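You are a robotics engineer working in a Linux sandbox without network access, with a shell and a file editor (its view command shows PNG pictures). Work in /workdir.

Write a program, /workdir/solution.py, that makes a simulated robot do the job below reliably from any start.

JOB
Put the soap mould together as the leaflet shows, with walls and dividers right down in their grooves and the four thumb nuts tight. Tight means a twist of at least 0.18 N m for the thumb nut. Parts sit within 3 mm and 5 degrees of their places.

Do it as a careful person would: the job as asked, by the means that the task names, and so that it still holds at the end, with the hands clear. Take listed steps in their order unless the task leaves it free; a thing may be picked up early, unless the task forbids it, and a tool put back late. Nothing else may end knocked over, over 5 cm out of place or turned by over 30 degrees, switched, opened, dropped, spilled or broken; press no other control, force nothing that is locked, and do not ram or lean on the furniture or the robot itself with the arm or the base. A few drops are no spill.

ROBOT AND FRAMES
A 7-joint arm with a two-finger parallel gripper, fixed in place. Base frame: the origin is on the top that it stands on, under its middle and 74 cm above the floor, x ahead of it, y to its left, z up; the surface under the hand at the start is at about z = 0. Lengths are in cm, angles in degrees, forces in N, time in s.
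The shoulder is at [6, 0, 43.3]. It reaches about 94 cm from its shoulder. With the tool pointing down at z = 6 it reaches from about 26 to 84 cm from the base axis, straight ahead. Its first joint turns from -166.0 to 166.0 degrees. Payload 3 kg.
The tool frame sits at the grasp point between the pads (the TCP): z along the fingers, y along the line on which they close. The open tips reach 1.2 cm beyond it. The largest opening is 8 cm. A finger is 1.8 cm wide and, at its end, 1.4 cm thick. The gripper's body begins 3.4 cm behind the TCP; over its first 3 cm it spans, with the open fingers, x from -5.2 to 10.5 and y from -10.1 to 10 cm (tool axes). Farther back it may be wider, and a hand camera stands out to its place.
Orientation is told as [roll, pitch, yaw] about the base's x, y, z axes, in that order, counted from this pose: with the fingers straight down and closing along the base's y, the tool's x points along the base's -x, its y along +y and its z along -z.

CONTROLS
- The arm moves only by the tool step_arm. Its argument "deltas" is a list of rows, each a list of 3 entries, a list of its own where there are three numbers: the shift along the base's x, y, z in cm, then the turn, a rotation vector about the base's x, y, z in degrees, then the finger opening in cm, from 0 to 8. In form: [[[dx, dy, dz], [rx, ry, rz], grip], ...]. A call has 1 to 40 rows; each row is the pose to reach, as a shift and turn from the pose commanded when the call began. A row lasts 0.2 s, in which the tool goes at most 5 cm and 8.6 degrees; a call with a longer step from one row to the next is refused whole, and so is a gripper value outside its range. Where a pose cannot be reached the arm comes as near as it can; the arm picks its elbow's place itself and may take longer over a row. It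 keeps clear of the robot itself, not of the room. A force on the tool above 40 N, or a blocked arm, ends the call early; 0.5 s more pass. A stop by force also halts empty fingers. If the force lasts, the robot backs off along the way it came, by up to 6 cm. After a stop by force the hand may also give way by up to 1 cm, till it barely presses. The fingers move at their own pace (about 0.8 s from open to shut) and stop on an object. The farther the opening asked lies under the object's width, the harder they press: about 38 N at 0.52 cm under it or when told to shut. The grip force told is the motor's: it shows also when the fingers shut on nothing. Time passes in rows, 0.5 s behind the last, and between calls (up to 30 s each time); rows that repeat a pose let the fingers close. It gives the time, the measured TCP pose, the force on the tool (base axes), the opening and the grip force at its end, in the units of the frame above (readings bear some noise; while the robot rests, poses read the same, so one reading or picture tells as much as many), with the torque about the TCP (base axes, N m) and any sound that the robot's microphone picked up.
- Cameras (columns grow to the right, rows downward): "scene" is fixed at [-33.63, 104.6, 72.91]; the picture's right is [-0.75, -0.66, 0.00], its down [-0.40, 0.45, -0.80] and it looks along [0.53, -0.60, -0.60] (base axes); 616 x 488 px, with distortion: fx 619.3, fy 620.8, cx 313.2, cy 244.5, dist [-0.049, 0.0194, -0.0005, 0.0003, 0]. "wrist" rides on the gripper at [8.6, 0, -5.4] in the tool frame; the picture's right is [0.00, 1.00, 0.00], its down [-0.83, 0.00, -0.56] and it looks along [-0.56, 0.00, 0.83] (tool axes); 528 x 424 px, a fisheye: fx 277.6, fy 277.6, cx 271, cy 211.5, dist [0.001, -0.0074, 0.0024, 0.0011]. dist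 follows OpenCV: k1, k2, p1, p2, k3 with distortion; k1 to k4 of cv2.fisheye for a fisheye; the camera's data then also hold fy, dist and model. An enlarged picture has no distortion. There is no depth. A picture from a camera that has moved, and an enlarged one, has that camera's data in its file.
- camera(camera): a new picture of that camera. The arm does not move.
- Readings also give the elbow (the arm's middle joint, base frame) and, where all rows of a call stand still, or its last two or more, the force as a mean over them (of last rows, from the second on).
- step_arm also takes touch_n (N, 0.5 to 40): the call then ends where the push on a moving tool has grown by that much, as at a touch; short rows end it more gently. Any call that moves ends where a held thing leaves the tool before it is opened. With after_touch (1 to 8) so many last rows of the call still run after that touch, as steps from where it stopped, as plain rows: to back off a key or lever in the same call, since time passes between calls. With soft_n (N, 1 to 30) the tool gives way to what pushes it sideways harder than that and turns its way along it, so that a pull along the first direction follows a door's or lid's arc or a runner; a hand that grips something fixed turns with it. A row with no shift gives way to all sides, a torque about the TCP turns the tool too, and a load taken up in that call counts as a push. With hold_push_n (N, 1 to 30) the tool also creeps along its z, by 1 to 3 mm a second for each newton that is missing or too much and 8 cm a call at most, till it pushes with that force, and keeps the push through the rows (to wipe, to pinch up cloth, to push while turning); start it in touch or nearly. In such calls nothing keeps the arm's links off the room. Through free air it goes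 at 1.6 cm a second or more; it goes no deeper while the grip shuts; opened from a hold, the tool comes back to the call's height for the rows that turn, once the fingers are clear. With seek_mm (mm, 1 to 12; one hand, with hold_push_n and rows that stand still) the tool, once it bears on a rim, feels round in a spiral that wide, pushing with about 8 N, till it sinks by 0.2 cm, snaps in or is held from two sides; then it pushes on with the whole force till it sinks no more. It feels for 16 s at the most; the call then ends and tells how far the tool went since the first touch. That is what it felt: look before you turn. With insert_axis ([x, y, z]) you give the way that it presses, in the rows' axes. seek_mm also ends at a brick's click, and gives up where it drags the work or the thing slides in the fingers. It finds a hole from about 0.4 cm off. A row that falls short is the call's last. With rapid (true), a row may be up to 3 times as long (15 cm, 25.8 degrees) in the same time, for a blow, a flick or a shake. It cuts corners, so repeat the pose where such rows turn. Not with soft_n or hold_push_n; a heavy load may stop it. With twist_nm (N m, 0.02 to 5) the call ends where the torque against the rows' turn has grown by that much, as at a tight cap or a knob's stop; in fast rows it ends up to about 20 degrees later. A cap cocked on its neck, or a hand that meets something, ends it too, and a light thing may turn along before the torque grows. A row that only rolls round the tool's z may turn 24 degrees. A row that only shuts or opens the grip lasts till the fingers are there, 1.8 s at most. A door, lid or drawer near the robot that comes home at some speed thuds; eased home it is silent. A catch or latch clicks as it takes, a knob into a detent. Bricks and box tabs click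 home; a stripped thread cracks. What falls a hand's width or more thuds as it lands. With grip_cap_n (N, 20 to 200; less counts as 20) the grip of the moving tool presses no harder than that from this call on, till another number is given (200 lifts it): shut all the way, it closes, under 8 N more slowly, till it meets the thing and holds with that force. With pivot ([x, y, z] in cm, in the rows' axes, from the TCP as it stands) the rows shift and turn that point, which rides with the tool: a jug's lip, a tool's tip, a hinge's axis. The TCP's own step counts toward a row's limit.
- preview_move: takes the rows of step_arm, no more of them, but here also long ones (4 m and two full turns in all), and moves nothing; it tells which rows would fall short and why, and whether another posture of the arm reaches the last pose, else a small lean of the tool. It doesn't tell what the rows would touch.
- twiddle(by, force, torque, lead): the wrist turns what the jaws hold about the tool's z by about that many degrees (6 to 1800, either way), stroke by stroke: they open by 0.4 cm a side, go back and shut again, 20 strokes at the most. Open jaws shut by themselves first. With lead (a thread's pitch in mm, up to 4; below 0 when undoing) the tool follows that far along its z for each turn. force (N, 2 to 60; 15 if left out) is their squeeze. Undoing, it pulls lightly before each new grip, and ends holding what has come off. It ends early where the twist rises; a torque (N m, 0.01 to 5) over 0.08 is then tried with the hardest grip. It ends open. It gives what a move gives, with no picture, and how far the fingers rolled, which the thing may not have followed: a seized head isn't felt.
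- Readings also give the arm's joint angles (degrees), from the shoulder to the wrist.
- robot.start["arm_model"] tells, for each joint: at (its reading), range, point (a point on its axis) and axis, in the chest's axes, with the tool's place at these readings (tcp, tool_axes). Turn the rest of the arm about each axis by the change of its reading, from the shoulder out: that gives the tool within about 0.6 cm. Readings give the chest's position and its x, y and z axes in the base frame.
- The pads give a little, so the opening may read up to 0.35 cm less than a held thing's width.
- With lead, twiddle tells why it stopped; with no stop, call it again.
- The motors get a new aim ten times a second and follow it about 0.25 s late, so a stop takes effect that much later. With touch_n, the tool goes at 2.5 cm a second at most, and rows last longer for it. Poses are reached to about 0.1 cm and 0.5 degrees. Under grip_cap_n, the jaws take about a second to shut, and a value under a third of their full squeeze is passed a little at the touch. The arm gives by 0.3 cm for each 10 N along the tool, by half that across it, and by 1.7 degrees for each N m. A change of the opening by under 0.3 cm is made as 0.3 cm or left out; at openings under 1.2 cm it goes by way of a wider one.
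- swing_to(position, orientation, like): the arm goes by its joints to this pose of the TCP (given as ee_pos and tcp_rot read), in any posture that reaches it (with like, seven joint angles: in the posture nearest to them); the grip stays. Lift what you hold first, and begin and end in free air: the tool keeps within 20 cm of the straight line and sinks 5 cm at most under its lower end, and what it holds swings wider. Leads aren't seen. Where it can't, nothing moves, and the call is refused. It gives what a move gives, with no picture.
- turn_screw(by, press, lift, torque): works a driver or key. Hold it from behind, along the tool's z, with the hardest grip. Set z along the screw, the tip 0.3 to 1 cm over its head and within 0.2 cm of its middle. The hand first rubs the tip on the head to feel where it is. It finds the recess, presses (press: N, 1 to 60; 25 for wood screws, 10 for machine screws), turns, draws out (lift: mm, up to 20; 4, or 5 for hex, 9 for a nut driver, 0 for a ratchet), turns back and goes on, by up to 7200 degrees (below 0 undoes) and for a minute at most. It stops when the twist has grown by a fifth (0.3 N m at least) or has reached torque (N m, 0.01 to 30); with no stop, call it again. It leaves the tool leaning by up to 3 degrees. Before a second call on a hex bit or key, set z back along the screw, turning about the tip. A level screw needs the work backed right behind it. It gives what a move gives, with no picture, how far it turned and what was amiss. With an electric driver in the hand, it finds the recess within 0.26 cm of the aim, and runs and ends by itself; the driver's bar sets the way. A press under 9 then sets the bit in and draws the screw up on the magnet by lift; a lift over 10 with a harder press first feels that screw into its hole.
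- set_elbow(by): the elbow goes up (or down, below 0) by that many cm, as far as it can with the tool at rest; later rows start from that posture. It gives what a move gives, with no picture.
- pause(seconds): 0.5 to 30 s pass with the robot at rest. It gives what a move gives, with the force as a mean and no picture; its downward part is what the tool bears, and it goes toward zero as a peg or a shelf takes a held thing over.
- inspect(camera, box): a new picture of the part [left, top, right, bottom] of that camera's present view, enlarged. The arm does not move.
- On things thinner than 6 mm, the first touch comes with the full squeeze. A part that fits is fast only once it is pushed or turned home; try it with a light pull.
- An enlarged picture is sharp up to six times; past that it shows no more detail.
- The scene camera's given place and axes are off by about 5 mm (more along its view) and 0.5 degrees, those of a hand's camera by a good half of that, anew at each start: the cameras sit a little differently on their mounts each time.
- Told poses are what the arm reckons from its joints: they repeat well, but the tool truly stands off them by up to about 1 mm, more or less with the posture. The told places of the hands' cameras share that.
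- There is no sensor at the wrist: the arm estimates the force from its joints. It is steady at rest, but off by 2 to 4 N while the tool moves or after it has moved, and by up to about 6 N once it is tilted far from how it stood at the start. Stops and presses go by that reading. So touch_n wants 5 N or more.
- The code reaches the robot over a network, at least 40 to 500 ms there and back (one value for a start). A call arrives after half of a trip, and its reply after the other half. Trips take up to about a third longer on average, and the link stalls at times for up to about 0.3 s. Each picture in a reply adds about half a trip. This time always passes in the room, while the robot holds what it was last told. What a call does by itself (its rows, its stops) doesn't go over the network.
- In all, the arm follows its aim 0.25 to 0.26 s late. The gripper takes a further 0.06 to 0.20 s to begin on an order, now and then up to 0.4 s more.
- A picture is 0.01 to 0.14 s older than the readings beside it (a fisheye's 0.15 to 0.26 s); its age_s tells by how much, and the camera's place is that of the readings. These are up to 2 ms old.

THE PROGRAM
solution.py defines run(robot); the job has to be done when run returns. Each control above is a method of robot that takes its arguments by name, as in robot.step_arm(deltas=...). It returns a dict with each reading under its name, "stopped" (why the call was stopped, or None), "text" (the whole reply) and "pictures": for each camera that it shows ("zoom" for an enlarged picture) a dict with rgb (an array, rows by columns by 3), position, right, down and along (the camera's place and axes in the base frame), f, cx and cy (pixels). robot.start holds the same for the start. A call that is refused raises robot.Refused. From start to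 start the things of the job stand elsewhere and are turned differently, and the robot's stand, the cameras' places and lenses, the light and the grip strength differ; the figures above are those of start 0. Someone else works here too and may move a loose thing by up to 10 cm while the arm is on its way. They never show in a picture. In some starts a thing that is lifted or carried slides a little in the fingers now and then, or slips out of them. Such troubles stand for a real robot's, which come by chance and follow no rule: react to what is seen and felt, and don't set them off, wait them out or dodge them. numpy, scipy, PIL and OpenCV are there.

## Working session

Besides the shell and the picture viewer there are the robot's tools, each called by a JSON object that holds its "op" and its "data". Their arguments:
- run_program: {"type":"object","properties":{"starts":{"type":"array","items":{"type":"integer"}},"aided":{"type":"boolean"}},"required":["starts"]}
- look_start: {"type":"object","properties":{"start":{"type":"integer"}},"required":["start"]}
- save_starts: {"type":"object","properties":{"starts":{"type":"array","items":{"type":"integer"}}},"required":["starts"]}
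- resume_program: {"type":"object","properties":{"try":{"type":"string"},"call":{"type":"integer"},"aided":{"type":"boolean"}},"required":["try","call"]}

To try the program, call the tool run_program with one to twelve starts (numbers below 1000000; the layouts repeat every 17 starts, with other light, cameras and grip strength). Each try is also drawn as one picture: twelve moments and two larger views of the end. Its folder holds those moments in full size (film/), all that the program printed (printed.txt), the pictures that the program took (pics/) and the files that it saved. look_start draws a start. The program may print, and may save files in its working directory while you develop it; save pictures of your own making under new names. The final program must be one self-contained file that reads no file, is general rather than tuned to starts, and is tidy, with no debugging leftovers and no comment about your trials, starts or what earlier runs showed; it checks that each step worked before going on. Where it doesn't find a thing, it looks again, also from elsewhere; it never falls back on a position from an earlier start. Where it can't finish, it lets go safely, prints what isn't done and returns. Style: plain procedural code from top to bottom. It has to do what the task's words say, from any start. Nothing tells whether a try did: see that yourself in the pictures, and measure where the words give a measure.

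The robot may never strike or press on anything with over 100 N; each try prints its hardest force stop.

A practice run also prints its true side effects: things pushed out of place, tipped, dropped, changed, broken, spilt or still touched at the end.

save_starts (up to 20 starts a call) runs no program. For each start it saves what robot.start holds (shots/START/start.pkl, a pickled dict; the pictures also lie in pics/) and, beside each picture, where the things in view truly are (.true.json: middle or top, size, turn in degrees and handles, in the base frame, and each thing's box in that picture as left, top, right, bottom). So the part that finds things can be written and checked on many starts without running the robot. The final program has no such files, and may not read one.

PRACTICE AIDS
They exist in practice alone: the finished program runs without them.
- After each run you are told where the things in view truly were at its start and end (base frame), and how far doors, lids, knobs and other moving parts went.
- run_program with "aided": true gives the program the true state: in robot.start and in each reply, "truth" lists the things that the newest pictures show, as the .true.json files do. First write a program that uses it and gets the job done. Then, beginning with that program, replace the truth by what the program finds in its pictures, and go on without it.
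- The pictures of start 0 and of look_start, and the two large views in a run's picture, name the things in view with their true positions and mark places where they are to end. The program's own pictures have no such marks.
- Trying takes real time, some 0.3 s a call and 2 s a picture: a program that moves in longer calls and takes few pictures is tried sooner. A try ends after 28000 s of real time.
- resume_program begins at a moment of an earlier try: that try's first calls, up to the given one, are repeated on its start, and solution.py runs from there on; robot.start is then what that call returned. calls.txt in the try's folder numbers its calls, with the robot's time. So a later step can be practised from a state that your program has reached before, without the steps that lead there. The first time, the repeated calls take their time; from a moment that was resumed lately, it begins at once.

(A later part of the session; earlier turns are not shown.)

{"op": "run_program", "data": {"starts": [0,1,2,3,4,5,7,8,9,11,12,13], "aided": true}}

```text
start 0: the program ran to its end; ended at 619 s after 355 calls; force stops 0; side effects: none; picture: runs/022_start0/film.png
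truly, at the start (base frame, cm): side wall middle [33.5, 60.0, 3.5], turned -180.0 degrees; end wall middle [34.5, 66.0, 3.5], turned -180.0 degrees; clamp bar middle [29.3, 78.0, 1.8], turned -69.0 degrees; side wall middle [33.5, 22.0, 3.5], turned 0.0 degrees; end wall middle [34.5, 16.0, 3.5], turned 0.0 degrees; clamp bar middle [39.0, -2.8, 1.4], turned 19.0 degrees; long divider middle [34.5, 71.5, 3.4], turned 0.0 degrees; short divider middle [34.5, 10.5, 3.4], turned 0.0 degrees; thumb nut middle [12.9, 56.8, 1.2], turned -50.0 degrees; thumb nut middle [9.7, 42.3, 1.2], turned -34.0 degrees; thumb nut middle [10.3, 35.1, 1.2], turned -129.0 degrees; thumb nut middle [9.7, 30.0, 1.2], turned -67.0 degrees; soap mould leaflet middle [59.2, 39.8, 13.3], turned -90.0 degrees; mould base middle [34.5, 41.0, 5.4], turned -90.0 degrees; mould work board middle [31.5, 41.0, 1.2], turned -90.0 degrees
truly, at the end (base frame, cm): side wall middle [27.6, 41.1, 5.5], turned -90.0 degrees; end wall middle [34.5, 50.7, 5.5], turned 180.0 degrees; clamp bar middle [34.4, 52.2, 8.3], turned -90.0 degrees; side wall middle [41.3, 41.0, 5.5], turned 90.0 degrees; end wall middle [34.5, 31.5, 5.5], turned 0.0 degrees; clamp bar middle [34.4, 29.8, 8.3], turned -90.0 degrees; long divider middle [34.4, 41.1, 5.4], turned 90.0 degrees; short divider middle [34.5, 41.1, 5.4], turned 0.0 degrees; thumb nut middle [12.9, 56.8, 1.2], turned -50.0 degrees; thumb nut middle [9.7, 42.3, 1.2], turned -34.0 degrees; thumb nut middle [10.3, 35.1, 1.2], turned -129.0 degrees; thumb nut middle [9.7, 30.0, 1.2], turned -67.0 degrees; mould base middle [34.5, 41.0, 5.4], turned -90.0 degrees; mould work board middle [31.5, 41.0, 1.2], turned -90.0 degrees; soap mould leaflet middle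 [59.2, 39.8, 13.3], turned -90.0 degrees
Trying again: test drop clamp bar [-0.09  0.15  0.  ] 0.4 2.5.
Not finished: test over, OK.

start 1: the program ran to its end; ended at 160 s after 86 calls; force stops 0; side effects: none; picture: runs/022_start1/film.png
truly, at the start (base frame, cm): side wall middle [33.5, 50.0, 3.5], turned 180.0 degrees; end wall middle [34.5, 56.0, 3.5], turned 180.0 degrees; clamp bar middle [37.1, 69.4, 1.8], turned 69.0 degrees; side wall middle [33.5, 12.0, 3.5], turned 0.0 degrees; end wall middle [34.5, 6.0, 3.5], turned 0.0 degrees; clamp bar middle [27.5, -8.2, 1.8], turned -46.0 degrees; long divider middle [34.5, 61.5, 3.4], turned 0.0 degrees; short divider middle [34.5, 0.5, 3.4], turned 0.0 degrees; thumb nut middle [13.7, 46.7, 1.2], turned -172.0 degrees; thumb nut middle [10.7, 33.6, 1.2], turned 2.0 degrees; thumb nut middle [14.0, 28.1, 1.2], turned -1.0 degrees; thumb nut middle [9.9, 22.3, 1.2], turned -178.0 degrees; mould base middle [34.5, 31.0, 5.4], turned -90.0 degrees; mould work board middle [31.5, 31.0, 1.2], turned -90.0 degrees; soap mould leaflet middle [58.5, 31.0, 13.3], turned -90.0 degrees
truly, at the end (base frame, cm): side wall middle [27.8, 31.1, 5.5], turned -90.0 degrees; end wall middle [34.5, 56.0, 3.5], turned -180.0 degrees; clamp bar middle [37.1, 69.4, 1.8], turned 69.0 degrees; side wall middle [41.3, 31.0, 5.5], turned 90.0 degrees; end wall middle [34.5, 6.0, 3.5], turned 0.0 degrees; clamp bar middle [27.5, -8.2, 1.8], turned -46.0 degrees; long divider middle [34.5, 61.5, 3.4], turned 0.0 degrees; short divider middle [34.5, 0.5, 3.4], turned 0.0 degrees; thumb nut middle [13.7, 46.7, 1.2], turned -172.0 degrees; thumb nut middle [10.7, 33.6, 1.2], turned 2.0 degrees; thumb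 nut middle [14.0, 28.1, 1.2], turned -1.0 degrees; thumb nut middle [9.9, 22.3, 1.2], turned -178.0 degrees; mould base middle [34.5, 31.0, 5.4], turned -90.0 degrees; mould work board middle [31.5, 31.0, 1.2], turned -90.0 degrees; soap mould leaflet middle [58.5, 31.0, 13.3], turned -90.0 degrees
Trying again: test drop side wall [0.31 0.03 0.  ] 0.4 1.0.
Not finished: test over, OK.

start 2: the program ran to its end; ended at 725 s after 407 calls; force stops 0; side effects: none; picture: runs/022_start2/film.png
truly, at the start (base frame, cm): side wall middle [33.5, 60.0, 3.5], turned -180.0 degrees; end wall middle [34.5, 66.0, 3.5], turned -180.0 degrees; clamp bar middle [29.0, 76.2, 1.8], turned -95.0 degrees; side wall middle [33.5, 22.0, 3.5], turned 0.0 degrees; end wall middle [34.5, 16.0, 3.5], turned 0.0 degrees; clamp bar middle [37.7, -4.5, 0.6], turned -93.0 degrees; long divider middle [34.5, 71.5, 3.4], turned 0.0 degrees; short divider middle [34.5, 10.5, 3.4], turned 0.0 degrees; thumb nut middle [16.9, 48.4, 2.4], turned 0.0 degrees; thumb nut middle [11.6, 46.7, 1.2], turned -133.0 degrees; thumb nut middle [13.8, 39.8, 1.2], turned 68.0 degrees; thumb nut middle [11.1, 27.4, 1.2], turned 51.0 degrees; mould base middle [34.5, 41.0, 5.4], turned -90.0 degrees; mould work board middle [31.5, 41.0, 1.2], turned -90.0 degrees; soap mould leaflet middle [59.2, 44.0, 13.3], turned -89.0 degrees
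truly, at the end (base frame, cm): side wall middle [27.6, 41.1, 5.5], turned -90.0 degrees; end wall middle [34.5, 50.8, 5.5], turned -180.0 degrees; clamp bar middle [34.4, 52.2, 8.3], turned -90.0 degrees; side wall middle [41.3, 41.1, 5.5], turned 90.0 degrees; end wall middle [34.5, 31.5, 5.5], turned 0.0 degrees; clamp bar middle [34.5, 29.9, 8.3], turned -90.0 degrees; long divider middle [34.5, 41.2, 5.4], turned 90.0 degrees; short divider middle [34.5, 41.2, 5.4], turned 0.0 degrees; thumb nut middle [16.9, 48.4, 2.4], turned 0.0 degrees; thumb nut middle [11.6, 46.7, 1.2], turned -133.0 degrees; thumb nut middle [13.8, 39.8, 1.2], turned 68.0 degrees; thumb nut middle [11.1, 27.4, 1.2], turned 51.0 degrees; mould base middle [34.5, 41.0, 5.4], turned -90.0 degrees; mould work board middle [31.5, 41.0, 1.2], turned -90.0 degrees; soap mould leaflet middle [59.2, 44.0, 13.3], turned -89.0 degrees
Trying again: the end wall has slipped out of the fingers.
Trying again: the end wall has slipped out of the fingers.
Trying again: test drop clamp bar [-0.21  0.05  0.  ] 0.0 2.1.
Not finished: test over, OK.

start 3: the program ran to its end; ended at 533 s after 317 calls; force stops 0; side effects: none; picture: runs/022_start3/film.png
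truly, at the start (base frame, cm): side wall middle [33.5, 55.0, 3.5], turned -180.0 degrees; end wall middle [34.5, 61.0, 3.5], turned -180.0 degrees; clamp bar middle [31.7, 76.5, 1.7], turned -71.0 degrees; side wall middle [33.5, 17.0, 3.5], turned 0.0 degrees; end wall middle [34.5, 11.0, 3.5], turned 0.0 degrees; clamp bar middle [39.8, -1.4, 1.8], turned -91.0 degrees; long divider middle [34.5, 66.5, 3.4], turned 0.0 degrees; short divider middle [34.5, 5.5, 3.4], turned 0.0 degrees; thumb nut middle [19.0, 43.7, 2.4], turned -21.0 degrees; thumb nut middle [19.0, 39.5, 2.4], turned -90.0 degrees; thumb nut middle [18.1, 34.0, 2.4], turned 160.0 degrees; thumb nut middle [11.4, 32.2, 1.2], turned -139.0 degrees; mould base middle [34.5, 36.0, 5.4], turned -90.0 degrees; mould work board middle [31.5, 36.0, 1.2], turned -90.0 degrees; soap mould leaflet middle [58.5, 36.0, 13.3], turned -90.0 degrees
truly, at the end (base frame, cm): side wall middle [27.7, 36.1, 5.5], turned -90.0 degrees; end wall middle [34.5, 45.7, 5.5], turned -180.0 degrees; clamp bar middle [34.5, 47.2, 8.3], turned -90.0 degrees; side wall middle [41.3, 36.1, 5.5], turned 90.0 degrees; end wall middle [34.5, 26.5, 5.5], turned 0.0 degrees; clamp bar middle [34.5, 24.9, 8.3], turned 90.0 degrees; long divider middle [34.5, 36.2, 5.4], turned 90.0 degrees; short divider middle [34.5, 36.2, 5.4], turned 0.0 degrees; thumb nut middle [19.0, 43.7, 2.4], turned -21.0 degrees; thumb nut middle [19.0, 39.5, 2.4], turned -90.0 degrees; thumb nut middle [18.1, 34.0, 2.4], turned 160.0 degrees; thumb nut middle [11.4, 32.2, 1.2], turned -139.0 degrees; mould base middle [34.5, 36.0, 5.4], turned -90.0 degrees; mould work board middle [31.5, 36.0, 1.2], turned -90.0 degrees; soap mould leaflet middle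 [58.5, 36.0, 13.3], turned -90.0 degrees
Trying again: test drop clamp bar [ 0.21 -0.18  0.  ] -0.3 1.5.
Not finished: test over, OK.

start 4: the program crashed; ended at 339 s after 193 calls; force stops 0; side effects: none; picture: runs/022_start4/film.png
truly, at the start (base frame, cm): side wall middle [33.5, 55.0, 3.5], turned -180.0 degrees; end wall middle [34.5, 61.0, 3.5], turned -180.0 degrees; clamp bar middle [32.9, 75.4, 1.8], turned -115.0 degrees; side wall middle [33.5, 17.0, 3.5], turned 0.0 degrees; end wall middle [34.5, 11.0, 3.5], turned 0.0 degrees; clamp bar middle [34.4, -5.2, 1.3], turned -90.0 degrees; long divider middle [34.5, 66.5, 3.4], turned 0.0 degrees; short divider middle [34.5, 5.5, 3.4], turned 0.0 degrees; thumb nut middle [12.7, 48.1, 1.2], turned 57.0 degrees; thumb nut middle [21.8, 42.0, 2.4], turned -63.0 degrees; thumb nut middle [12.0, 34.0, 1.2], turned -110.0 degrees; thumb nut middle [19.0, 25.5, 2.4], turned -90.0 degrees; soap mould leaflet middle [58.7, 36.8, 13.3], turned -90.0 degrees; mould base middle [34.5, 36.0, 5.4], turned -90.0 degrees; mould work board middle [31.5, 36.0, 1.2], turned -90.0 degrees
truly, at the end (base frame, cm): side wall middle [30.3, 36.0, 4.2], turned -90.0 degrees; end wall middle [34.5, 61.0, 3.5], turned -180.0 degrees; clamp bar middle [32.9, 75.4, 1.8], turned -115.0 degrees; side wall middle [41.4, 36.0, 5.5], turned 90.0 degrees; end wall middle [34.5, 11.0, 3.5], turned 0.0 degrees; clamp bar middle [34.4, -5.2, 1.3], turned -90.0 degrees; long divider middle [34.5, 66.5, 3.4], turned 0.0 degrees; short divider middle [34.5, 5.5, 3.4], turned 0.0 degrees; thumb nut middle [12.7, 48.1, 1.2], turned 57.0 degrees; thumb nut middle [21.8, 42.0, 2.4], turned -63.0 degrees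; thumb nut middle [12.0, 34.0, 1.2], turned -110.0 degrees; thumb nut middle [19.0, 25.5, 2.4], turned -90.0 degrees
Trying again: test drop side wall [0.13 0.32 0.  ] 0.0 1.5.
Traceback (most recent call last):
  File "solution.py", line 1722, in run
    try: _run(Spy(robot))
         ~~~~^^^^^^^^^^^^
  File "solution.py", line 1666, in run
    fit_all(kind)
    ~~~~~~~^^^^^^
  File "solution.py", line 1741, in fit_all
    _fit_all(kind)
    ~~~~~~~~^^^^^^
  File "solution.py", line 1653, in fit_all
    advance(kind)
    ~~~~~~~^^^^^^
  File "solution.py", line 1609, in advance
    part = locate(kind)
  File "solution.py", line 1054, in locate
    search([kind], [near] + sorted(SEARCH_PLACES, key=lambda place: np.linalg.norm(place - near)))
    ~~~~~~^^^^^^^^^^^^^^^^^^^^^^^^^^^^^^^^^^^^^^^^^^^^^^^^^^^^^^^^^^^^^^^^^^^^^^^^^^^^^^^^^^^^^^^^
  File "solution.py", line 875, in search
    note_parts([look()], kinds)
                ~~~~^^
  File "solution.py", line 390, in look
    S.robot.pause(seconds=0.5)
    ~~~~~~~~~~~~~^^^^^^^^^^^^^
  File "solution.py", line 1709, in call
    if S.reading['t']>CAP: raise SystemError('time cap')
                           ^^^^^^^^^^^^^^^^^^^^^^^^^^^^^
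SystemError: time cap

start 5: the program crashed; ended at 260 s after 173 calls; force stops 0; side effects: none; picture: runs/022_start5/film.png
truly, at the start (base frame, cm): side wall middle [33.5, 60.0, 3.5], turned -180.0 degrees; end wall middle [34.5, 66.0, 3.5], turned -180.0 degrees; clamp bar middle [36.5, 77.5, 1.8], turned -90.0 degrees; side wall middle [33.5, 22.0, 3.5], turned 0.0 degrees; end wall middle [34.5, 16.0, 3.5], turned 0.0 degrees; clamp bar middle [36.2, -0.5, 1.4], turned -104.0 degrees; long divider middle [34.5, 71.5, 3.4], turned 0.0 degrees; short divider middle [34.5, 10.5, 3.4], turned 0.0 degrees; thumb nut middle [16.5, 53.6, 2.4], turned -174.0 degrees; thumb nut middle [21.6, 49.9, 2.4], turned 174.0 degrees; thumb nut middle [13.6, 33.0, 1.2], turned -152.0 degrees; thumb nut middle [11.8, 26.7, 1.2], turned -175.0 degrees; mould work board middle [31.5, 41.0, 1.2], turned -90.0 degrees; mould base middle [34.5, 41.0, 5.4], turned -90.0 degrees
truly, at the end (base frame, cm): side wall middle [41.3, 40.9, 3.5], turned 90.0 degrees; end wall middle [34.5, 66.0, 3.5], turned -180.0 degrees; clamp bar middle [36.5, 77.5, 1.8], turned -90.0 degrees; side wall middle [6.4, 47.7, 4.7], turned -89.0 degrees; end wall middle [34.5, 16.0, 3.5], turned 0.0 degrees; clamp bar middle [36.2, -0.5, 1.4], turned -104.0 degrees; long divider middle [34.5, 71.5, 3.4], turned 0.0 degrees; short divider middle [34.5, 10.5, 3.4], turned 0.0 degrees; thumb nut middle [9.5, 53.2, 1.2], turned 14.0 degrees; thumb nut middle [0.8, 43.0, 1.2], turned 164.0 degrees; thumb nut middle [8.3, 29.8, 1.2], turned 175.0 degrees; thumb nut middle [10.5, 25.9, 1.2], turned -180.0 degrees; mould work board middle [31.5, 41.0, 1.2], turned -90.0 degrees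; soap mould leaflet middle [58.5, 41.0, 13.3], turned -90.0 degrees; mould base middle [15.9, 36.5, 5.5], turned -62.0 degrees
Trying again: test drop side wall [-0.17 -0.15  0.  ] 0.7 2.4.
Trying again: the side wall has slipped out of the fingers.
Traceback (most recent call last):
  File "solution.py", line 1722, in run
    try: _run(Spy(robot))
         ~~~~^^^^^^^^^^^^
  File "solution.py", line 1666, in run
    fit_all(kind)
    ~~~~~~~^^^^^^
  File "solution.py", line 1741, in fit_all
    _fit_all(kind)
    ~~~~~~~~^^^^^^
  File "solution.py", line 1653, in fit_all
    advance(kind)
    ~~~~~~~^^^^^^
  File "solution.py", line 1632, in advance
    note_seated(part)
    ~~~~~~~~~~~^^^^^^
  File "solution.py", line 1489, in note_seated
    kind, view = part.kind, look_at_mould()
                            ~~~~~~~~~~~~~^^
  File "solution.py", line 803, in look_at_mould
    go_to_lookout(apply(S.base, [0, 0, 4.5]), 18.0, heading(S.base[:, 1]) + spin, 0.52)
    ~~~~~~~~~~~~~^^^^^^^^^^^^^^^^^^^^^^^^^^^^^^^^^^^^^^^^^^^^^^^^^^^^^^^^^^^^^^^^^^^^^^
  File "solution.py", line 430, in go_to_lookout
    return travel(tool)
  File "solution.py", line 355, in travel
    swing(goal)
    ~~~~~^^^^^^
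  File "solution.py", line 326, in swing
    if min(room) > min(room[0], room[-1], 3.0) - (0.6 if splits else 1.5) and swung(goal, joints):
                                                                              ~~~~~^^^^^^^^^^^^^^
  File "solution.py", line 302, in swung
    S.reading = S.robot.swing_to(position=goal[:3, 3].tolist(), orientation=angles.tolist(),
                ~~~~~~~~~~~~~~~~^^^^^^^^^^^^^^^^^^^^^^^^^^^^^^^^^^^^^^^^^^^^^^^^^^^^^^^^^^^^
  File "solution.py", line 1709, in call
    if S.reading['t']>CAP: raise SystemError('time cap')
                           ^^^^^^^^^^^^^^^^^^^^^^^^^^^^^
SystemError: time cap

start 7: the program crashed; ended at 613 s after 361 calls; force stops 0; side effects: mould bar0 is still touched; picture: runs/022_start7/film.png
truly, at the start (base frame, cm): side wall middle [33.5, 60.0, 3.5], turned 180.0 degrees; end wall middle [34.5, 66.0, 3.5], turned 180.0 degrees; clamp bar middle [36.5, 77.5, 1.8], turned -90.0 degrees; side wall middle [33.5, 22.0, 3.5], turned 0.0 degrees; end wall middle [34.5, 16.0, 3.5], turned 0.0 degrees; clamp bar middle [37.9, 0.1, 1.5], turned -81.0 degrees; long divider middle [34.5, 71.5, 3.4], turned 0.0 degrees; short divider middle [34.5, 10.5, 3.4], turned 0.0 degrees; thumb nut middle [17.7, 55.6, 2.4], turned -10.0 degrees; thumb nut middle [9.6, 47.8, 1.2], turned -87.0 degrees; thumb nut middle [15.5, 38.1, 2.4], turned 10.0 degrees; thumb nut middle [12.7, 30.5, 1.2], turned -77.0 degrees
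truly, at the end (base frame, cm): side wall middle [27.6, 41.0, 5.5], turned -90.0 degrees; end wall middle [34.4, 50.6, 5.5], turned -180.0 degrees; clamp bar middle [34.4, 52.1, 14.4], turned -90.0 degrees; side wall middle [41.3, 41.0, 5.5], turned 90.0 degrees; end wall middle [34.4, 31.4, 5.5], turned 0.0 degrees; clamp bar middle [34.4, 29.8, 8.3], turned -90.0 degrees; long divider middle [34.3, 41.0, 5.4], turned 90.0 degrees; short divider middle [34.4, 41.0, 5.4], turned 0.0 degrees; thumb nut middle [17.7, 55.6, 2.4], turned -10.0 degrees; thumb nut middle [9.6, 47.8, 1.2], turned -87.0 degrees; thumb nut middle [15.5, 38.1, 2.4], turned 10.0 degrees; thumb nut middle [12.7, 30.5, 1.2], turned -77.0 degrees; mould base middle [34.5, 41.0, 5.4], turned -90.0 degrees; mould work board middle [31.5, 41.0, 1.2], turned -90.0 degrees; soap mould leaflet middle [59.1, 44.2, 13.3], turned -91.0 degrees
Trying again: test drop clamp bar [-0.34  0.1   0.  ] -0.4 1.1.
Traceback (most recent call last):
  File "solution.py", line 1722, in run
    try: _run(Spy(robot))
         ~~~~^^^^^^^^^^^^
  File "solution.py", line 1666, in run
    fit_all(kind)
    ~~~~~~~^^^^^^
  File "solution.py", line 1741, in fit_all
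    _fit_all(kind)
    ~~~~~~~~^^^^^^
  File "solution.py", line 1653, in fit_all
    advance(kind)
    ~~~~~~~^^^^^^
  File "solution.py", line 1630, in advance
    insert(part)
    ~~~~~~^^^^^^
  File "solution.py", line 1739, in insert
    _insert(part)
    ~~~~~~~^^^^^^
  File "solution.py", line 1464, in insert
    seat = hover(part)
  File "solution.py", line 1447, in hover
    move(over(part, seat, kind.entry + 2.0), touch_n=8)
    ~~~~^^^^^^^^^^^^^^^^^^^^^^^^^^^^^^^^^^^^^^^^^^^^^^^
  File "solution.py", line 279, in move
    return run_rows(line(S.aim, goal, stride) + [goal], opening, **options)
  File "solution.py", line 258, in run_rows
    S.reading = S.robot.step_arm(deltas=rows, **options)
                ~~~~~~~~~~~~~~~~^^^^^^^^^^^^^^^^^^^^^^^^
  File "solution.py", line 1709, in call
    if S.reading['t']>CAP: raise SystemError('time cap')
                           ^^^^^^^^^^^^^^^^^^^^^^^^^^^^^
SystemError: time cap

start 8: the program ran to its end; ended at 266 s after 150 calls; force stops 0; side effects: none; picture: runs/022_start8/film.png
truly, at the start (base frame, cm): side wall middle [33.5, 55.0, 3.5], turned 180.0 degrees; end wall middle [34.5, 61.0, 3.5], turned 180.0 degrees; clamp bar middle [39.0, 76.9, 1.7], turned -4.0 degrees; side wall middle [33.5, 17.0, 3.5], turned 0.0 degrees; end wall middle [34.5, 11.0, 3.5], turned 0.0 degrees; clamp bar middle [31.7, -9.8, 0.6], turned -111.0 degrees; long divider middle [34.5, 66.5, 3.4], turned 0.0 degrees; short divider middle [34.5, 5.5, 3.4], turned 0.0 degrees; thumb nut middle [21.7, 43.5, 2.4], turned -134.0 degrees; thumb nut middle [13.2, 37.3, 1.2], turned 27.0 degrees; thumb nut middle [9.0, 30.2, 1.2], turned 142.0 degrees; thumb nut middle [14.0, 25.6, 1.2], turned 157.0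 degrees; mould work board middle [31.5, 36.0, 1.2], turned -90.0 degrees; mould base middle [34.5, 36.0, 5.4], turned -90.0 degrees
truly, at the end (base frame, cm): side wall middle [27.8, 36.0, 5.5], turned -90.0 degrees; end wall middle [34.6, 45.6, 5.5], turned -180.0 degrees; clamp bar middle [39.0, 77.0, 1.7], turned -4.0 degrees; side wall middle [41.4, 36.0, 5.5], turned 90.0 degrees; end wall middle [34.6, 26.4, 5.5], turned 0.0 degrees; clamp bar middle [31.7, -9.8, 0.6], turned -111.0 degrees; long divider middle [34.5, 66.5, 3.4], turned 0.0 degrees; short divider middle [34.5, 5.5, 3.4], turned 0.0 degrees; thumb nut middle [21.7, 43.5, 2.4], turned -134.0 degrees; thumb nut middle [13.2, 37.3, 1.2], turned 27.0 degrees; thumb nut middle [9.0, 30.2, 1.2], turned 142.0 degrees; thumb nut middle [14.0, 25.6, 1.2], turned 157.0 degrees; mould base middle [34.5, 36.0, 5.4], turned -90.0 degrees; mould work board middle [31.5, 36.0, 1.2], turned -90.0 degrees; soap mould leaflet middle [59.0, 37.4, 13.3], turned -90.0 degrees
Trying again: test drop end wall [-0.08 -0.28  0.  ] -0.1 0.8.
Not finished: test over, OK.

start 9: the program ran to its end; ended at 185 s after 101 calls; force stops 0; side effects: none; picture: runs/022_start9/film.png
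truly, at the start (base frame, cm): side wall middle [33.5, 60.0, 3.5], turned -180.0 degrees; end wall middle [34.5, 66.0, 3.5], turned -180.0 degrees; clamp bar middle [36.5, 77.5, 1.8], turned -90.0 degrees; side wall middle [33.5, 22.0, 3.5], turned 0.0 degrees; end wall middle [34.5, 16.0, 3.5], turned 0.0 degrees; clamp bar middle [36.1, -5.0, 1.3], turned -6.0 degrees; long divider middle [34.5, 71.5, 3.4], turned 0.0 degrees; short divider middle [34.5, 10.5, 3.4], turned 0.0 degrees; thumb nut middle [18.2, 46.9, 2.4], turned -20.0 degrees; thumb nut middle [13.7, 42.5, 1.2], turned 5.0 degrees; thumb nut middle [14.1, 32.6, 1.2], turned 54.0 degrees; thumb nut middle [19.0, 30.5, 2.4], turned -90.0 degrees; soap mould leaflet middle [59.2, 42.9, 13.3], turned -89.0 degrees; mould base middle [34.5, 41.0, 5.4], turned -90.0 degrees; mould work board middle [31.5, 41.0, 1.2], turned -90.0 degrees
truly, at the end (base frame, cm): side wall middle [27.7, 41.1, 5.5], turned -90.0 degrees; end wall middle [34.5, 66.0, 3.5], turned -180.0 degrees; clamp bar middle [36.5, 77.5, 1.8], turned -90.0 degrees; side wall middle [41.3, 41.1, 5.5], turned 90.0 degrees; end wall middle [34.5, 16.0, 3.5], turned 0.0 degrees; clamp bar middle [36.1, -5.0, 1.3], turned -6.0 degrees; long divider middle [34.5, 71.5, 3.4], turned 0.0 degrees; short divider middle [34.5, 10.5, 3.4], turned 0.0 degrees; thumb nut middle [18.2, 46.9, 2.4], turned -20.0 degrees; thumb nut middle [13.7, 42.5, 1.2], turned 5.0 degrees; thumb nut middle [14.1, 32.6, 1.2], turned 54.0 degrees; thumb nut middle [19.0, 30.5, 2.4], turned -90.0 degrees; mould base middle [34.5, 41.0, 5.4], turned -90.0 degrees; mould work board middle [31.5, 41.0, 1.2], turned -90.0 degrees; soap mould leaflet middle [59.2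, 42.9, 13.3], turned -89.0 degrees
Trying again: test drop side wall [0.2  0.07 0.  ] -0.3 2.4.
Not finished: test over, OK.

start 11: the program ran to its end; ended at 670 s after 439 calls; force stops 0; side effects: none; picture: runs/022_start11/film.png
truly, at the start (base frame, cm): side wall middle [33.5, 55.0, 3.5], turned -180.0 degrees; end wall middle [34.5, 61.0, 3.5], turned -180.0 degrees; clamp bar middle [28.0, 76.2, 1.8], turned -134.0 degrees; side wall middle [33.5, 17.0, 3.5], turned 0.0 degrees; end wall middle [34.5, 11.0, 3.5], turned 0.0 degrees; clamp bar middle [37.3, -9.3, 1.3], turned -35.0 degrees; long divider middle [34.5, 66.5, 3.4], turned 0.0 degrees; short divider middle [34.5, 5.5, 3.4], turned 0.0 degrees; thumb nut middle [16.1, 53.2, 2.4], turned 93.0 degrees; thumb nut middle [17.2, 40.1, 2.4], turned -33.0 degrees; thumb nut middle [12.1, 27.9, 1.2], turned 139.0 degrees; thumb nut middle [19.0, 25.5, 2.4], turned -90.0 degrees
truly, at the end (base frame, cm): side wall middle [27.8, 36.0, 5.5], turned -90.0 degrees; end wall middle [34.6, 45.5, 5.5], turned 180.0 degrees; clamp bar middle [34.5, 47.2, 8.3], turned 90.0 degrees; side wall middle [41.4, 36.0, 5.5], turned 90.0 degrees; end wall middle [34.6, 26.3, 5.5], turned 0.0 degrees; clamp bar middle [34.4, 24.8, 8.3], turned -90.0 degrees; long divider middle [34.6, 36.0, 5.4], turned 90.0 degrees; short divider middle [34.6, 36.0, 5.4], turned 0.0 degrees; thumb nut middle [16.1, 53.2, 2.4], turned 93.0 degrees; thumb nut middle [17.2, 40.1, 2.4], turned -33.0 degrees; thumb nut middle [12.1, 27.9, 1.2], turned 139.0 degrees; thumb nut middle [19.0, 25.5, 2.4], turned -90.0 degrees; mould base middle [34.5, 36.0, 5.4], turned -90.0 degrees; mould work board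 middle [31.5, 36.0, 1.2], turned -90.0 degrees; soap mould leaflet middle [59.0, 33.8, 13.3], turned -91.0 degrees
Trying again: test drop clamp bar [-0.06 -0.2   0.  ] -0.3 0.7.
Not finished: test over, OK.

start 12: the program ran to its end; ended at 291 s after 184 calls; force stops 0; side effects: none; picture: runs/022_start12/film.png
truly, at the start (base frame, cm): side wall middle [33.5, 55.0, 3.5], turned 180.0 degrees; end wall middle [34.5, 61.0, 3.5], turned 180.0 degrees; clamp bar middle [36.5, 72.5, 1.8], turned -90.0 degrees; side wall middle [33.5, 17.0, 3.5], turned 0.0 degrees; end wall middle [34.5, 11.0, 3.5], turned 0.0 degrees; clamp bar middle [39.6, -8.3, 1.3], turned -123.0 degrees; long divider middle [34.5, 66.5, 3.4], turned 0.0 degrees; short divider middle [34.5, 5.5, 3.4], turned 0.0 degrees; thumb nut middle [13.0, 45.7, 1.2], turned 55.0 degrees; thumb nut middle [9.4, 41.3, 1.2], turned 87.0 degrees; thumb nut middle [9.8, 28.9, 1.2], turned -127.0 degrees; thumb nut middle [15.4, 27.3, 2.4], turned 104.0 degrees; mould work board middle [31.5, 36.0, 1.2], turned -90.0 degrees; mould base middle [34.5, 36.0, 5.4], turned -90.0 degrees
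truly, at the end (base frame, cm): side wall middle [27.7, 36.0, 5.5], turned -90.0 degrees; end wall middle [34.6, 45.5, 5.5], turned -180.0 degrees; clamp bar middle [36.5, 72.5, 1.8], turned -90.0 degrees; side wall middle [41.4, 36.0, 5.5], turned 90.0 degrees; end wall middle [34.6, 26.4, 5.5], turned 0.0 degrees; clamp bar middle [39.6, -8.3, 1.3], turned -123.0 degrees; long divider middle [34.5, 66.5, 3.4], turned 0.0 degrees; short divider middle [34.5, 5.5, 3.4], turned 0.0 degrees; thumb nut middle [13.0, 45.7, 1.2], turned 55.0 degrees; thumb nut middle [9.4, 41.3, 1.2], turned 87.0 degrees; thumb nut middle [9.8, 28.9, 1.2], turned -127.0 degrees; thumb nut middle [15.4, 27.3, 2.4], turned 104.0 degrees; mould base middle [34.5, 36.0, 5.4], turned -90.0 degrees; mould work board middle [31.5, 36.0, 1.2], turned -90.0 degrees; soap mould leaflet middle [59.3, 34.9, 13.3], turned -90.0 degrees
Trying again: test drop end wall [-0.29  0.06  0.  ] -0.7 1.8.
Not finished: test over, OK.

start 13: the program crashed; ended at 1150 s after 677 calls; force stops 0; side effects: none; picture: runs/022_start13/film.png
truly, at the start (base frame, cm): side wall middle [33.5, 55.0, 3.5], turned -180.0 degrees; end wall middle [34.5, 61.0, 3.5], turned -180.0 degrees; clamp bar middle [37.0, 76.8, 1.6], turned 109.0 degrees; side wall middle [33.5, 17.0, 3.5], turned 0.0 degrees; end wall middle [34.5, 11.0, 3.5], turned 0.0 degrees; clamp bar middle [35.2, -6.4, 1.5], turned 10.0 degrees; long divider middle [34.5, 66.5, 3.4], turned 0.0 degrees; short divider middle [34.5, 5.5, 3.4], turned 0.0 degrees; thumb nut middle [17.9, 44.0, 2.4], turned -117.0 degrees; thumb nut middle [19.0, 39.5, 2.4], turned -90.0 degrees; thumb nut middle [13.8, 33.9, 1.2], turned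 -38.0 degrees; thumb nut middle [15.7, 26.8, 2.4], turned -150.0 degrees; mould base middle [34.5, 36.0, 5.4], turned -90.0 degrees; mould work board middle [31.5, 36.0, 1.2], turned -90.0 degrees; soap mould leaflet middle [58.5, 36.0, 13.3], turned -90.0 degrees
truly, at the end (base frame, cm): side wall middle [27.8, 36.1, 5.5], turned -90.0 degrees; end wall middle [34.7, 45.7, 5.5], turned -180.0 degrees; clamp bar middle [34.4, 48.6, 9.4], turned -85.0 degrees; side wall middle [41.4, 36.1, 5.5], turned 90.0 degrees; end wall middle [34.6, 26.5, 5.5], turned 0.0 degrees; clamp bar middle [34.6, 24.9, 8.3], turned -90.0 degrees; long divider middle [34.6, 36.1, 5.4], turned 90.0 degrees; short divider middle [34.6, 36.2, 5.4], turned 0.0 degrees; thumb nut middle [17.9, 44.0, 2.4], turned -117.0 degrees; thumb nut middle [19.0, 39.5, 2.4], turned -90.0 degrees; thumb nut middle [13.8, 33.9, 1.2], turned -39.0 degrees; thumb nut middle [15.7, 26.8, 2.4], turned -150.0 degrees; mould base middle [34.5, 36.0, 5.4], turned -90.0 degrees; mould work board middle [31.5, 36.0, 1.2], turned -90.0 degrees; soap mould leaflet middle [58.5, 36.0, 13.3], turned -90.0 degrees
Trying again: the end wall does not go in.
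Trying again: the clamp bar has slipped out of the fingers.
Trying again: test drop clamp bar [-0.21  0.22  0.  ] 0.4 0.6.
Traceback (most recent call last):
  File "solution.py", line 1722, in run
    try: _run(Spy(robot))
         ~~~~^^^^^^^^^^^^
  File "solution.py", line 1666, in run
    fit_all(kind)
    ~~~~~~~^^^^^^
  File "solution.py", line 1741, in fit_all
    _fit_all(kind)
    ~~~~~~~~^^^^^^
  File "solution.py", line 1653, in fit_all
    advance(kind)
    ~~~~~~~^^^^^^
  File "solution.py", line 1632, in advance
    note_seated(part)
    ~~~~~~~~~~~^^^^^^
  File "solution.py", line 1489, in note_seated
    kind, view = part.kind, look_at_mould()
                            ~~~~~~~~~~~~~^^
  File "solution.py", line 803, in look_at_mould
    go_to_lookout(apply(S.base, [0, 0, 4.5]), 18.0, heading(S.base[:, 1]) + spin, 0.52)
    ~~~~~~~~~~~~~^^^^^^^^^^^^^^^^^^^^^^^^^^^^^^^^^^^^^^^^^^^^^^^^^^^^^^^^^^^^^^^^^^^^^^
  File "solution.py", line 430, in go_to_lookout
    return travel(tool)
  File "solution.py", line 353, in travel
    rise()
    ~~~~^^
  File "solution.py", line 347, in rise
    if not move(shifted(S.aim, UP * (TRAVEL_Z - S.aim[2, 3])) if top is None else top) and S.aim[2, 3] < 13:
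           ~~~~^^^^^^^^^^^^^^^^^^^^^^^^^^^^^^^^^^^^^^^^^^^^^^^^^^^^^^^^^^^^^^^^^^^^^^^
  File "solution.py", line 279, in move
    return run_rows(line(S.aim, goal, stride) + [goal], opening, **options)
  File "solution.py", line 258, in run_rows
    S.reading = S.robot.step_arm(deltas=rows, **options)
                ~~~~~~~~~~~~~~~~^^^^^^^^^^^^^^^^^^^^^^^^
  File "solution.py", line 1709, in call
    if S.reading['t']>CAP: raise SystemError('time cap')
                           ^^^^^^^^^^^^^^^^^^^^^^^^^^^^^
SystemError: time cap
```

```bash
cd /workdir; for s in 4 5 7 13; do echo "== $s"; cut -c1-150 runs/022_start$s/trace.txt | grep -A32 -m1 "test drop" | grep -v "held\|confirm"; done
```

```text
== 4
168 #23 PRINT Trying again: test drop side wall [0.13 0.32 0.  ] 0.0 1.5.
173 #24 seat quality 0.07
180 #26 located side wall [29.09 36.11  7.19][  8.8  -8.7 -90. ] 0.23 measure_on_mould
263 #41 located side wall [29.07 36.16  7.77][  8.8 -11.1 -90. ] 0.26 measure_on_mould
339 #53 real time 589 cpu 67
== 5
89 #12 PRINT Trying again: test drop side wall [-0.17 -0.15  0.  ] 0.7 2.4.
93 #13 seat quality 0.17
100 #15 located side wall [41.76 41.42 12.91][ 1.8  5.5 91.1] 0.99 measure_on_mould
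100 #15 seated? [ 0.4  -0.43  5.21][1.8 5.5 1.1]
100 #15 plan ('[-1.   0.  -1.6][-180.    0. -180.]', True)
112 #17 gripped [ 0.01 -0.05  0.02][ 0. -0.  0.] 0.81 1.98
134 #21 gripped [0.   0.04 0.  ][ 0. -0.  0.] 0.09 1.97
150 #23 gripped [-0.03  0.02  0.  ][ 0.  0. -0.] 0.17 1.97
166 #25 gripped [0.   0.01 0.  ][ 0.  0. -0.] 0.21 1.98
182 #27 gripped [-0.03  0.01  0.01][ 0. -0. -0.] 0.27 1.98
197 #29 gripped [-0.01  0.04  0.  ][-0. -0. -0.] 0.25 1.98
200 #29 PRINT Trying again: the side wall has slipped out of the fingers.
203 #30 located side wall [ 7.18 47.69  4.5 ][  0.   0. -89.] 0.50 measure_standing
209 #31 located side wall [ 7.19 47.51  4.49][ -0.    0.  -88.7] 0.53 measure_standing
213 #32 located side wall [33.55 60.1   5.71][ -0.   -0.  179.7] 0.99 measure_standing
213 #32 seated? [-19.1    5.84  -1.99][ -0.   -0.  -90.4]
213 #32 plan ('[-1.   0.  -1.6][180.   0. 180.]', True)
227 #34 gripped [-0.01 -0.03 -0.01][ 0.  -0.1 -0. ] 0.80 1.97
254 #38 tap 0 [-1. -1.]
260 #38 real time 539 cpu 41
== 7
437 #59 PRINT Trying again: test drop clamp bar [-0.34  0.1   0.  ] -0.4 1.1.
440 #60 seat quality 0.11
448 #62 located clamp bar [33.84 29.55 10.56][ 2.7 -0.3 -0.1] 0.69 measure_on_mould
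448 #62 seated? [-0.47 -0.2   1.67][ 2.7 -0.3 -0.2]
448 #62 plan ('[0.   0.   0.12][-180.    0. -180.]', True)
460 #64 gripped [-0.02 -0.01  0.01][0.  0.1 0. ] 0.71 3.37
482 #67 tap 0 [-0.16 -0.16]
487 #68 seat quality 0.81
487 #68 seated? [ 0.04  0.04 -0.2 ][-0.   0.1 -0.1]
497 #70 located clamp bar [36.22 77.8   2.81][-24.3   0.3   0.2] 0.63 measure_bar
497 #70 seated? [ 2.02 25.64 -6.08][-24.3   0.3   0. ]
497 #70 plan None
497 #70 drag [33.49 78.01  4.23][180. -20.  40.] [-6.06 -3.5   0.  ]
533 #72 located clamp bar [32.46 75.43  2.31][-0.3  0.3  1.9] 0.62 measure_bar
533 #72 seated? [-1.75 23.28 -6.58][-0.3  0.3  1.8]
533 #72 plan ('[0.   0.   0.63][174.9  12.  178.9]', False)
554 #74 gripped [-0.01 -0.04 -0.02][-0.  0.  0.] 0.73 3.33
573 #74 laid [ 5.69 53.88  1.22][   0.1   -0.1 -134.8]
585 #76 located clamp bar [ 5.65 53.91  1.12][   0.5   -0.4 -134.7] 0.76 measure_bar
585 #76 seated? [28.6  -1.82 -7.77][ 0.5 -0.4 45.2]
585 #76 plan ('[-0.   0.   0.2][180.   0. 180.]', True)
600 #78 gripped [ 0.02 -0.02  0.01][-0.  0.  0.] 0.83 3.33
613 #79 real time 1229 cpu 77
== 13
979 #121 PRINT Trying again: test drop clamp bar [-0.21  0.22  0.  ] 0.4 0.6.
982 #122 seat quality 0.30
991 #124 located clamp bar [34.   48.68  9.95][-17.6 -13.4  -9. ] 0.48 measure_on_mould
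1003 #126 located clamp bar [34.48 49.71  9.13][2.4 5.7 5.1] 0.55 measure_on_mould
1018 #128 located clamp bar [35.35 -6.46  2.16][-1.1 -5.9 99.9] 0.72 measure_bar
1018 #128 seated? [-0.71 31.43 -6.74][ -1.1  -5.9 -80.2]
1018 #128 plan ('[0.   0.   0.12][-180.    0. -180.]', True)
1035 #130 gripped [-0.02 -0.07  0.  ][-0.  0. -0.] 0.78 3.33
1058 #133 tap 0 [1.73 1.68]
1070 #135 tap 1 [1.77 1.72]
1078 #136 tap 2 [1.82 1.83]
1085 #137 tap 3 [1.78 1.79]
1092 #138 tap 4 [1.65 1.74]
1100 #139 tap 5 [1.78 1.79]
1111 #141 tap 6 [1.82 1.83]
1119 #142 tap 7 [1.71 1.72]
1126 #143 tap 8 [1.79 1.8 ]
1133 #144 tap 9 [1.81 1.82]
```

```bash
cd /workdir; for s in 0 1 2 3 8 9 11 12; do echo "== $s"; cut -c1-130 runs/022_start$s/trace.txt | grep -A6 -m1 "test drop" | grep -v "held\|confirm"; done; echo; cut -c1-150 runs/022_start2/trace.txt | grep -B4 -A3 "slipped"
```

```text
== 0
500 #65 PRINT Trying again: test drop clamp bar [-0.09  0.15  0.  ] 0.4 2.5.
504 #66 seat quality 0.86
504 #66 seated? [ 0.02 -0.08 -0.13][ 0.  -0.3 -0.2]
514 #68 located clamp bar [29.27 77.98  2.4 ][-0.   0.2 20.9] 0.73 measure_bar
514 #68 seated? [-5.14 25.81 -6.5 ][-0.   0.2 20.9]
514 #68 plan ('[0.   0.   0.42][180.  25. 180.]', False)
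== 1
152 #19 PRINT Trying again: test drop side wall [0.31 0.03 0.  ] 0.4 1.0.
157 #20 seat quality 0.91
157 #20 seated? [-0.06  0.11 -0.01][-0.   0.1  0. ]
157 #20 PRINT Not finished: test over, OK.
160 #20 real time 317 cpu 32
== 2
656 #79 PRINT Trying again: test drop clamp bar [-0.21  0.05  0.  ] 0.0 2.1.
659 #80 seat quality 0.90
659 #80 seated? [-0.05 -0.08 -0.02][-0.  -0.1  0. ]
669 #82 located clamp bar [37.72 -4.52  1.2 ][-0.2  0.2 -3. ] 0.84 measure_bar
669 #82 seated? [  3.24 -34.43  -7.7 ][-0.2  0.2 -3. ]
669 #82 plan ('[0.   0.   0.12][-180.    0. -180.]', True)
== 3
465 #61 PRINT Trying again: test drop clamp bar [ 0.21 -0.18  0.  ] -0.3 1.5.
468 #62 seat quality 0.82
468 #62 seated? [ 0.06  0.02 -0.04][ 0.  -0.2 -0.4]
477 #64 located clamp bar [39.84 -1.26  2.37][  0.9  -0.  178.5] 0.79 measure_bar
477 #64 seated? [-5.33 26.26 -6.52][ 0.9 -0.  -1.6]
477 #64 plan ('[0.  0.  0.2][180.   0. 180.]', True)
== 8
203 #26 PRINT Trying again: test drop end wall [-0.08 -0.28  0.  ] -0.1 0.8.
206 #27 seat quality 1.00
206 #27 seated? [ 0.06 -0.08 -0.14][0.  0.2 0. ]
210 #28 located end wall [34.58 61.06  5.69][   0.   -0. -180.] 0.87 measure_standing
210 #28 seated? [ -0.03 -15.42  -2.01][ 0.  -0.  -0.2]
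210 #28 plan ('[ 0.   0.  -1.6][180.   0. 180.]', True)
== 9
124 #17 PRINT Trying again: test drop side wall [0.2  0.07 0.  ] -0.3 2.4.
129 #18 seat quality 0.97
129 #18 seated? [0.04 0.02 0.04][-0.  -0.1  0.1]
133 #19 located side wall [33.52 59.96  5.71][ -0.   0. 180.] 0.97 measure_standing
133 #19 seated? [-18.98   5.83  -1.99][  0.    0.  -90.1]
133 #19 plan ('[ 1.  -0.  -1.6][180.   0.  -0.]', True)
== 11
561 #83 PRINT Trying again: test drop clamp bar [-0.06 -0.2   0.  ] -0.3 0.7.
564 #84 seat quality 0.90
564 #84 seated? [-0.01  0.03 -0.08][ 0.  -0.2 -0.1]
573 #86 located clamp bar [28.03 76.36  2.34][  7.3   7.  137. ] 0.86 measure_bar
573 #86 seated? [  6.5  -29.21  -6.56][  7.3   7.  -43. ]
573 #86 plan ('[-2.25  0.    0.24][180. -38.  -0.]', False)
== 12
189 #26 PRINT Trying again: test drop end wall [-0.29  0.06  0.  ] -0.7 1.8.
192 #27 seat quality 0.30
199 #29 located end wall [35.16 26.42  9.78][-1.1 22.6 -0.2] 0.90 measure_on_mould
199 #29 seated? [0.55 0.11 2.08][-1.1 22.6 -0.1]
199 #29 plan ('[ 0.   0.  -1.6][-180.    0. -180.]', True)
210 #31 gripped [ 0.   -0.02 -0.01][-0. -0. -0.] 0.88 1.17

307 #38 plan ('[-0.   0.  -1.6][180.   0. 180.]', True)
318 #39 confirm [ 0.06 -0.    0.  ][ 0.  -0.   0.1] 0.84
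324 #40 gripped [0.03 0.03 0.01][ 0. -0. -0.] 0.66 1.18
327 #40 STOP step_arm stopped in row 3: the held thing left the tool; the commanded pose is now the measured one [34.56, 66.1, 8.07]
329 #40 PRINT Trying again: the end wall has slipped out of the fingers.
333 #41 located end wall [34.36 66.07  5.68][ -0.    0.  179.9] 1.00 measure_standing
333 #41 seated? [  0.09 -15.38  -2.02][-0.   0.  -0.5]
333 #41 plan ('[-0.   0.  -1.6][180.   0. 180.]', True)
339 #42 confirm [-0.02  0.   -0.01][ 0.  -0.   0.1] 0.91
346 #43 gripped [0.03 0.04 0.01][ 0.  0. -0.] 0.60 1.18
351 #43 STOP step_arm stopped in row 4: the held thing left the tool; the commanded pose is now the measured one [34.36, 66.14, 13.56]
352 #43 PRINT Trying again: the end wall has slipped out of the fingers.
355 #44 located end wall [34.5  65.99  5.69][  0.    0.  179.9] 1.00 measure_standing
355 #44 seated? [ -0.05 -15.29  -2.02][ 0.   0.  -0.4]
355 #44 plan ('[-0.   0.  -1.6][180.   0. 180.]', True)
```

```bash
cd /workdir; cut -c1-130 runs/022_start13/trace.txt | grep -A75 -m1 "located end" | grep -v "confirm\|seated?" | tail -62; cut -c1-130 runs/022_start5/trace.txt | sed -n '/test drop/,+14p'
```

```text
235 #31 held [-0.57  0.01  0.23][-0.  -8.4 -0. ] 0.72 True
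235 #31 tap 2 [3.65 5.53]
254 #33 gripped [-0.02 -0.07 -0.01][-0. -0.  0.] 0.63 1.15
263 #34 held [ 0.28 -0.   -0.06][ 0.   0.8 -0. ] 0.63 False
270 #35 held [ 0.05 -0.    0.09][ 0.  -1.9 -0. ] 0.71 False
270 #35 tap 3 [4.46 4.49]
277 #36 held [0.04 0.   0.1 ][ 0.  -2.2 -0. ] 0.65 False
277 #36 tap 4 [4.46 4.49]
285 #37 held [ 0.04  0.   -0.14][-0.   1.4 -0. ] 0.70 False
285 #37 tap 5 [4.54 4.5 ]
291 #38 held [-0.46 -0.    0.17][-0.  -5.7 -0. ] 0.67 True
297 #39 held [ 0.33  0.02 -0.05][-0.  -1.7 -0. ] 0.69 False
297 #39 tap 6 [4.83 4.95]
303 #40 held [ 0.32  0.01 -0.09][-0. -1. -0.] 0.69 False
303 #40 tap 7 [4.98 4.93]
310 #41 held [ 0.33  0.01 -0.1 ][-0.  -0.8 -0. ] 0.71 False
310 #41 tap 8 [5.02 4.92]
317 #42 held [-0.03  0.01 -0.19][ 0.  -0.1 -0. ] 0.67 False
317 #42 tap 9 [4.88 4.91]
324 #43 held [ 0.34  0.01 -0.08][ 0.  -1.7 -0. ] 0.69 False
324 #43 tap 10 [4.89 4.91]
331 #44 held [ 0.15  0.01 -0.03][ 0.  -2.8 -0. ] 0.73 True
331 #44 tap 11 [4.52 5.16]
350 #46 gripped [-0.03 -0.07 -0.  ][ 0. -0.  0.] 0.71 1.15
359 #47 held [-0.14 -0.   -0.03][0.  0.1 0. ] 0.65 False
366 #48 held [-0.08 -0.    0.05][-0.  -1.3  0. ] 0.65 False
366 #48 tap 12 [4.5  4.49]
373 #49 held [-0.06 -0.    0.03][-0.  -0.9  0. ] 0.69 False
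373 #49 tap 13 [4.46 4.48]
379 #50 held [-0.02  0.    0.06][-0.  -1.9  0. ] 0.69 False
386 #51 held [-0.03 -0.   -0.02][-0.  -0.5  0. ] 0.69 False
386 #51 tap 14 [4.41 4.47]
394 #52 held [-0.01  0.   -0.02][-0.  -0.1  0. ] 0.71 False
394 #52 tap 15 [4.47 4.46]
402 #53 held [-0.06 -0.   -0.01][-0.  -0.2  0. ] 0.75 False
402 #53 tap 16 [4.49 4.46]
410 #54 held [-0.08 -0.   -0.05][0.  0.5 0. ] 0.69 False
410 #54 tap 17 [4.41 4.49]
418 #55 held [-0.11 -0.   -0.09][0. 1. 0.] 0.69 False
418 #55 tap 18 [4.49 4.46]
425 #56 held [-0.1  -0.   -0.06][0.  0.6 0. ] 0.69 False
425 #56 tap 19 [4.47 4.46]
433 #57 held [0.03 0.   0.  ][-0.  -0.8  0. ] 0.65 False
433 #57 tap 20 [4.48 4.47]
440 #58 held [-0.02 -0.    0.11][-0.  -2.6  0. ] 0.76 True
440 #58 tap 21 [4.29 4.84]
447 #59 held [-0.62  0.    0.27][-0.  -9.6 -0. ] 0.62 True
447 #59 tap 22 [4.01 6.2 ]
466 #61 gripped [ 0.02 -0.09 -0.01][-0.  0.  0.] 0.61 1.15
475 #62 held [-0.14  0.01  0.12][-0.  -2.3  0. ] 0.65 False
482 #63 held [-0.07  0.01  0.03][-0.  -0.7  0. ] 0.57 False
482 #63 tap 23 [4.44 4.5 ]
486 #63 PRINT Trying again: the end wall does not go in.
496 #63 laid [34.58 17.08  5.68][-0.   0.   0.3]
504 #64 located end wall [35.88 17.16  5.7 ][0.  0.  0.7] 0.89 measure_standing
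504 #64 plan ('[ 0.   0.  -1.6][-180.    0. -180.]', True)
516 #66 gripped [-0.03 -0.07  0.01][ 0. -0.  0.] 0.69 1.15
522 #67 held [-0.02  0.01  0.05][ 0.  -0.4 -0. ] 0.63 False
529 #68 held [ 0.02 -0.    0.06][-0.  -1.1  0. ] 0.76 False
536 #69 held [ 0.03 -0.    0.05][-0.  -1.2  0. ] 0.80 False
536 #69 tap 0 [4.19 4.27]
542 #70 held [-0.    0.    0.05][-0.  -0.8  0. ] 0.78 False
89 #12 PRINT Trying again: test drop side wall [-0.17 -0.15  0.  ] 0.7 2.4.
93 #13 seat quality 0.17
100 #15 located side wall [41.76 41.42 12.91][ 1.8  5.5 91.1] 0.99 measure_on_mould
100 #15 seated? [ 0.4  -0.43  5.21][1.8 5.5 1.1]
100 #15 plan ('[-1.   0.  -1.6][-180.    0. -180.]', True)
107 #16 confirm [0.02 0.07 0.03][ 0. -0.  0.] 0.91
112 #17 gripped [ 0.01 -0.05  0.02][ 0. -0.  0.] 0.81 1.98
115 #18 held [ 0.04  0.02 -0.03][-0.   1.2 -0. ] 0.86 False
119 #19 held [-0.04  0.01 -0.09][-0.   6.5 -0. ] 0.75 True
134 #21 gripped [0.   0.04 0.  ][ 0. -0.  0.] 0.09 1.97
150 #23 gripped [-0.03  0.02  0.  ][ 0.  0. -0.] 0.17 1.97
166 #25 gripped [0.   0.01 0.  ][ 0.  0. -0.] 0.21 1.98
182 #27 gripped [-0.03  0.01  0.01][ 0. -0. -0.] 0.27 1.98
197 #29 gripped [-0.01  0.04  0.  ][-0. -0. -0.] 0.25 1.98
197 #29 STOP step_arm stopped in row 4: the held thing left the tool; the commanded pose is now the measured one [7.48, 48.09, 10.
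```

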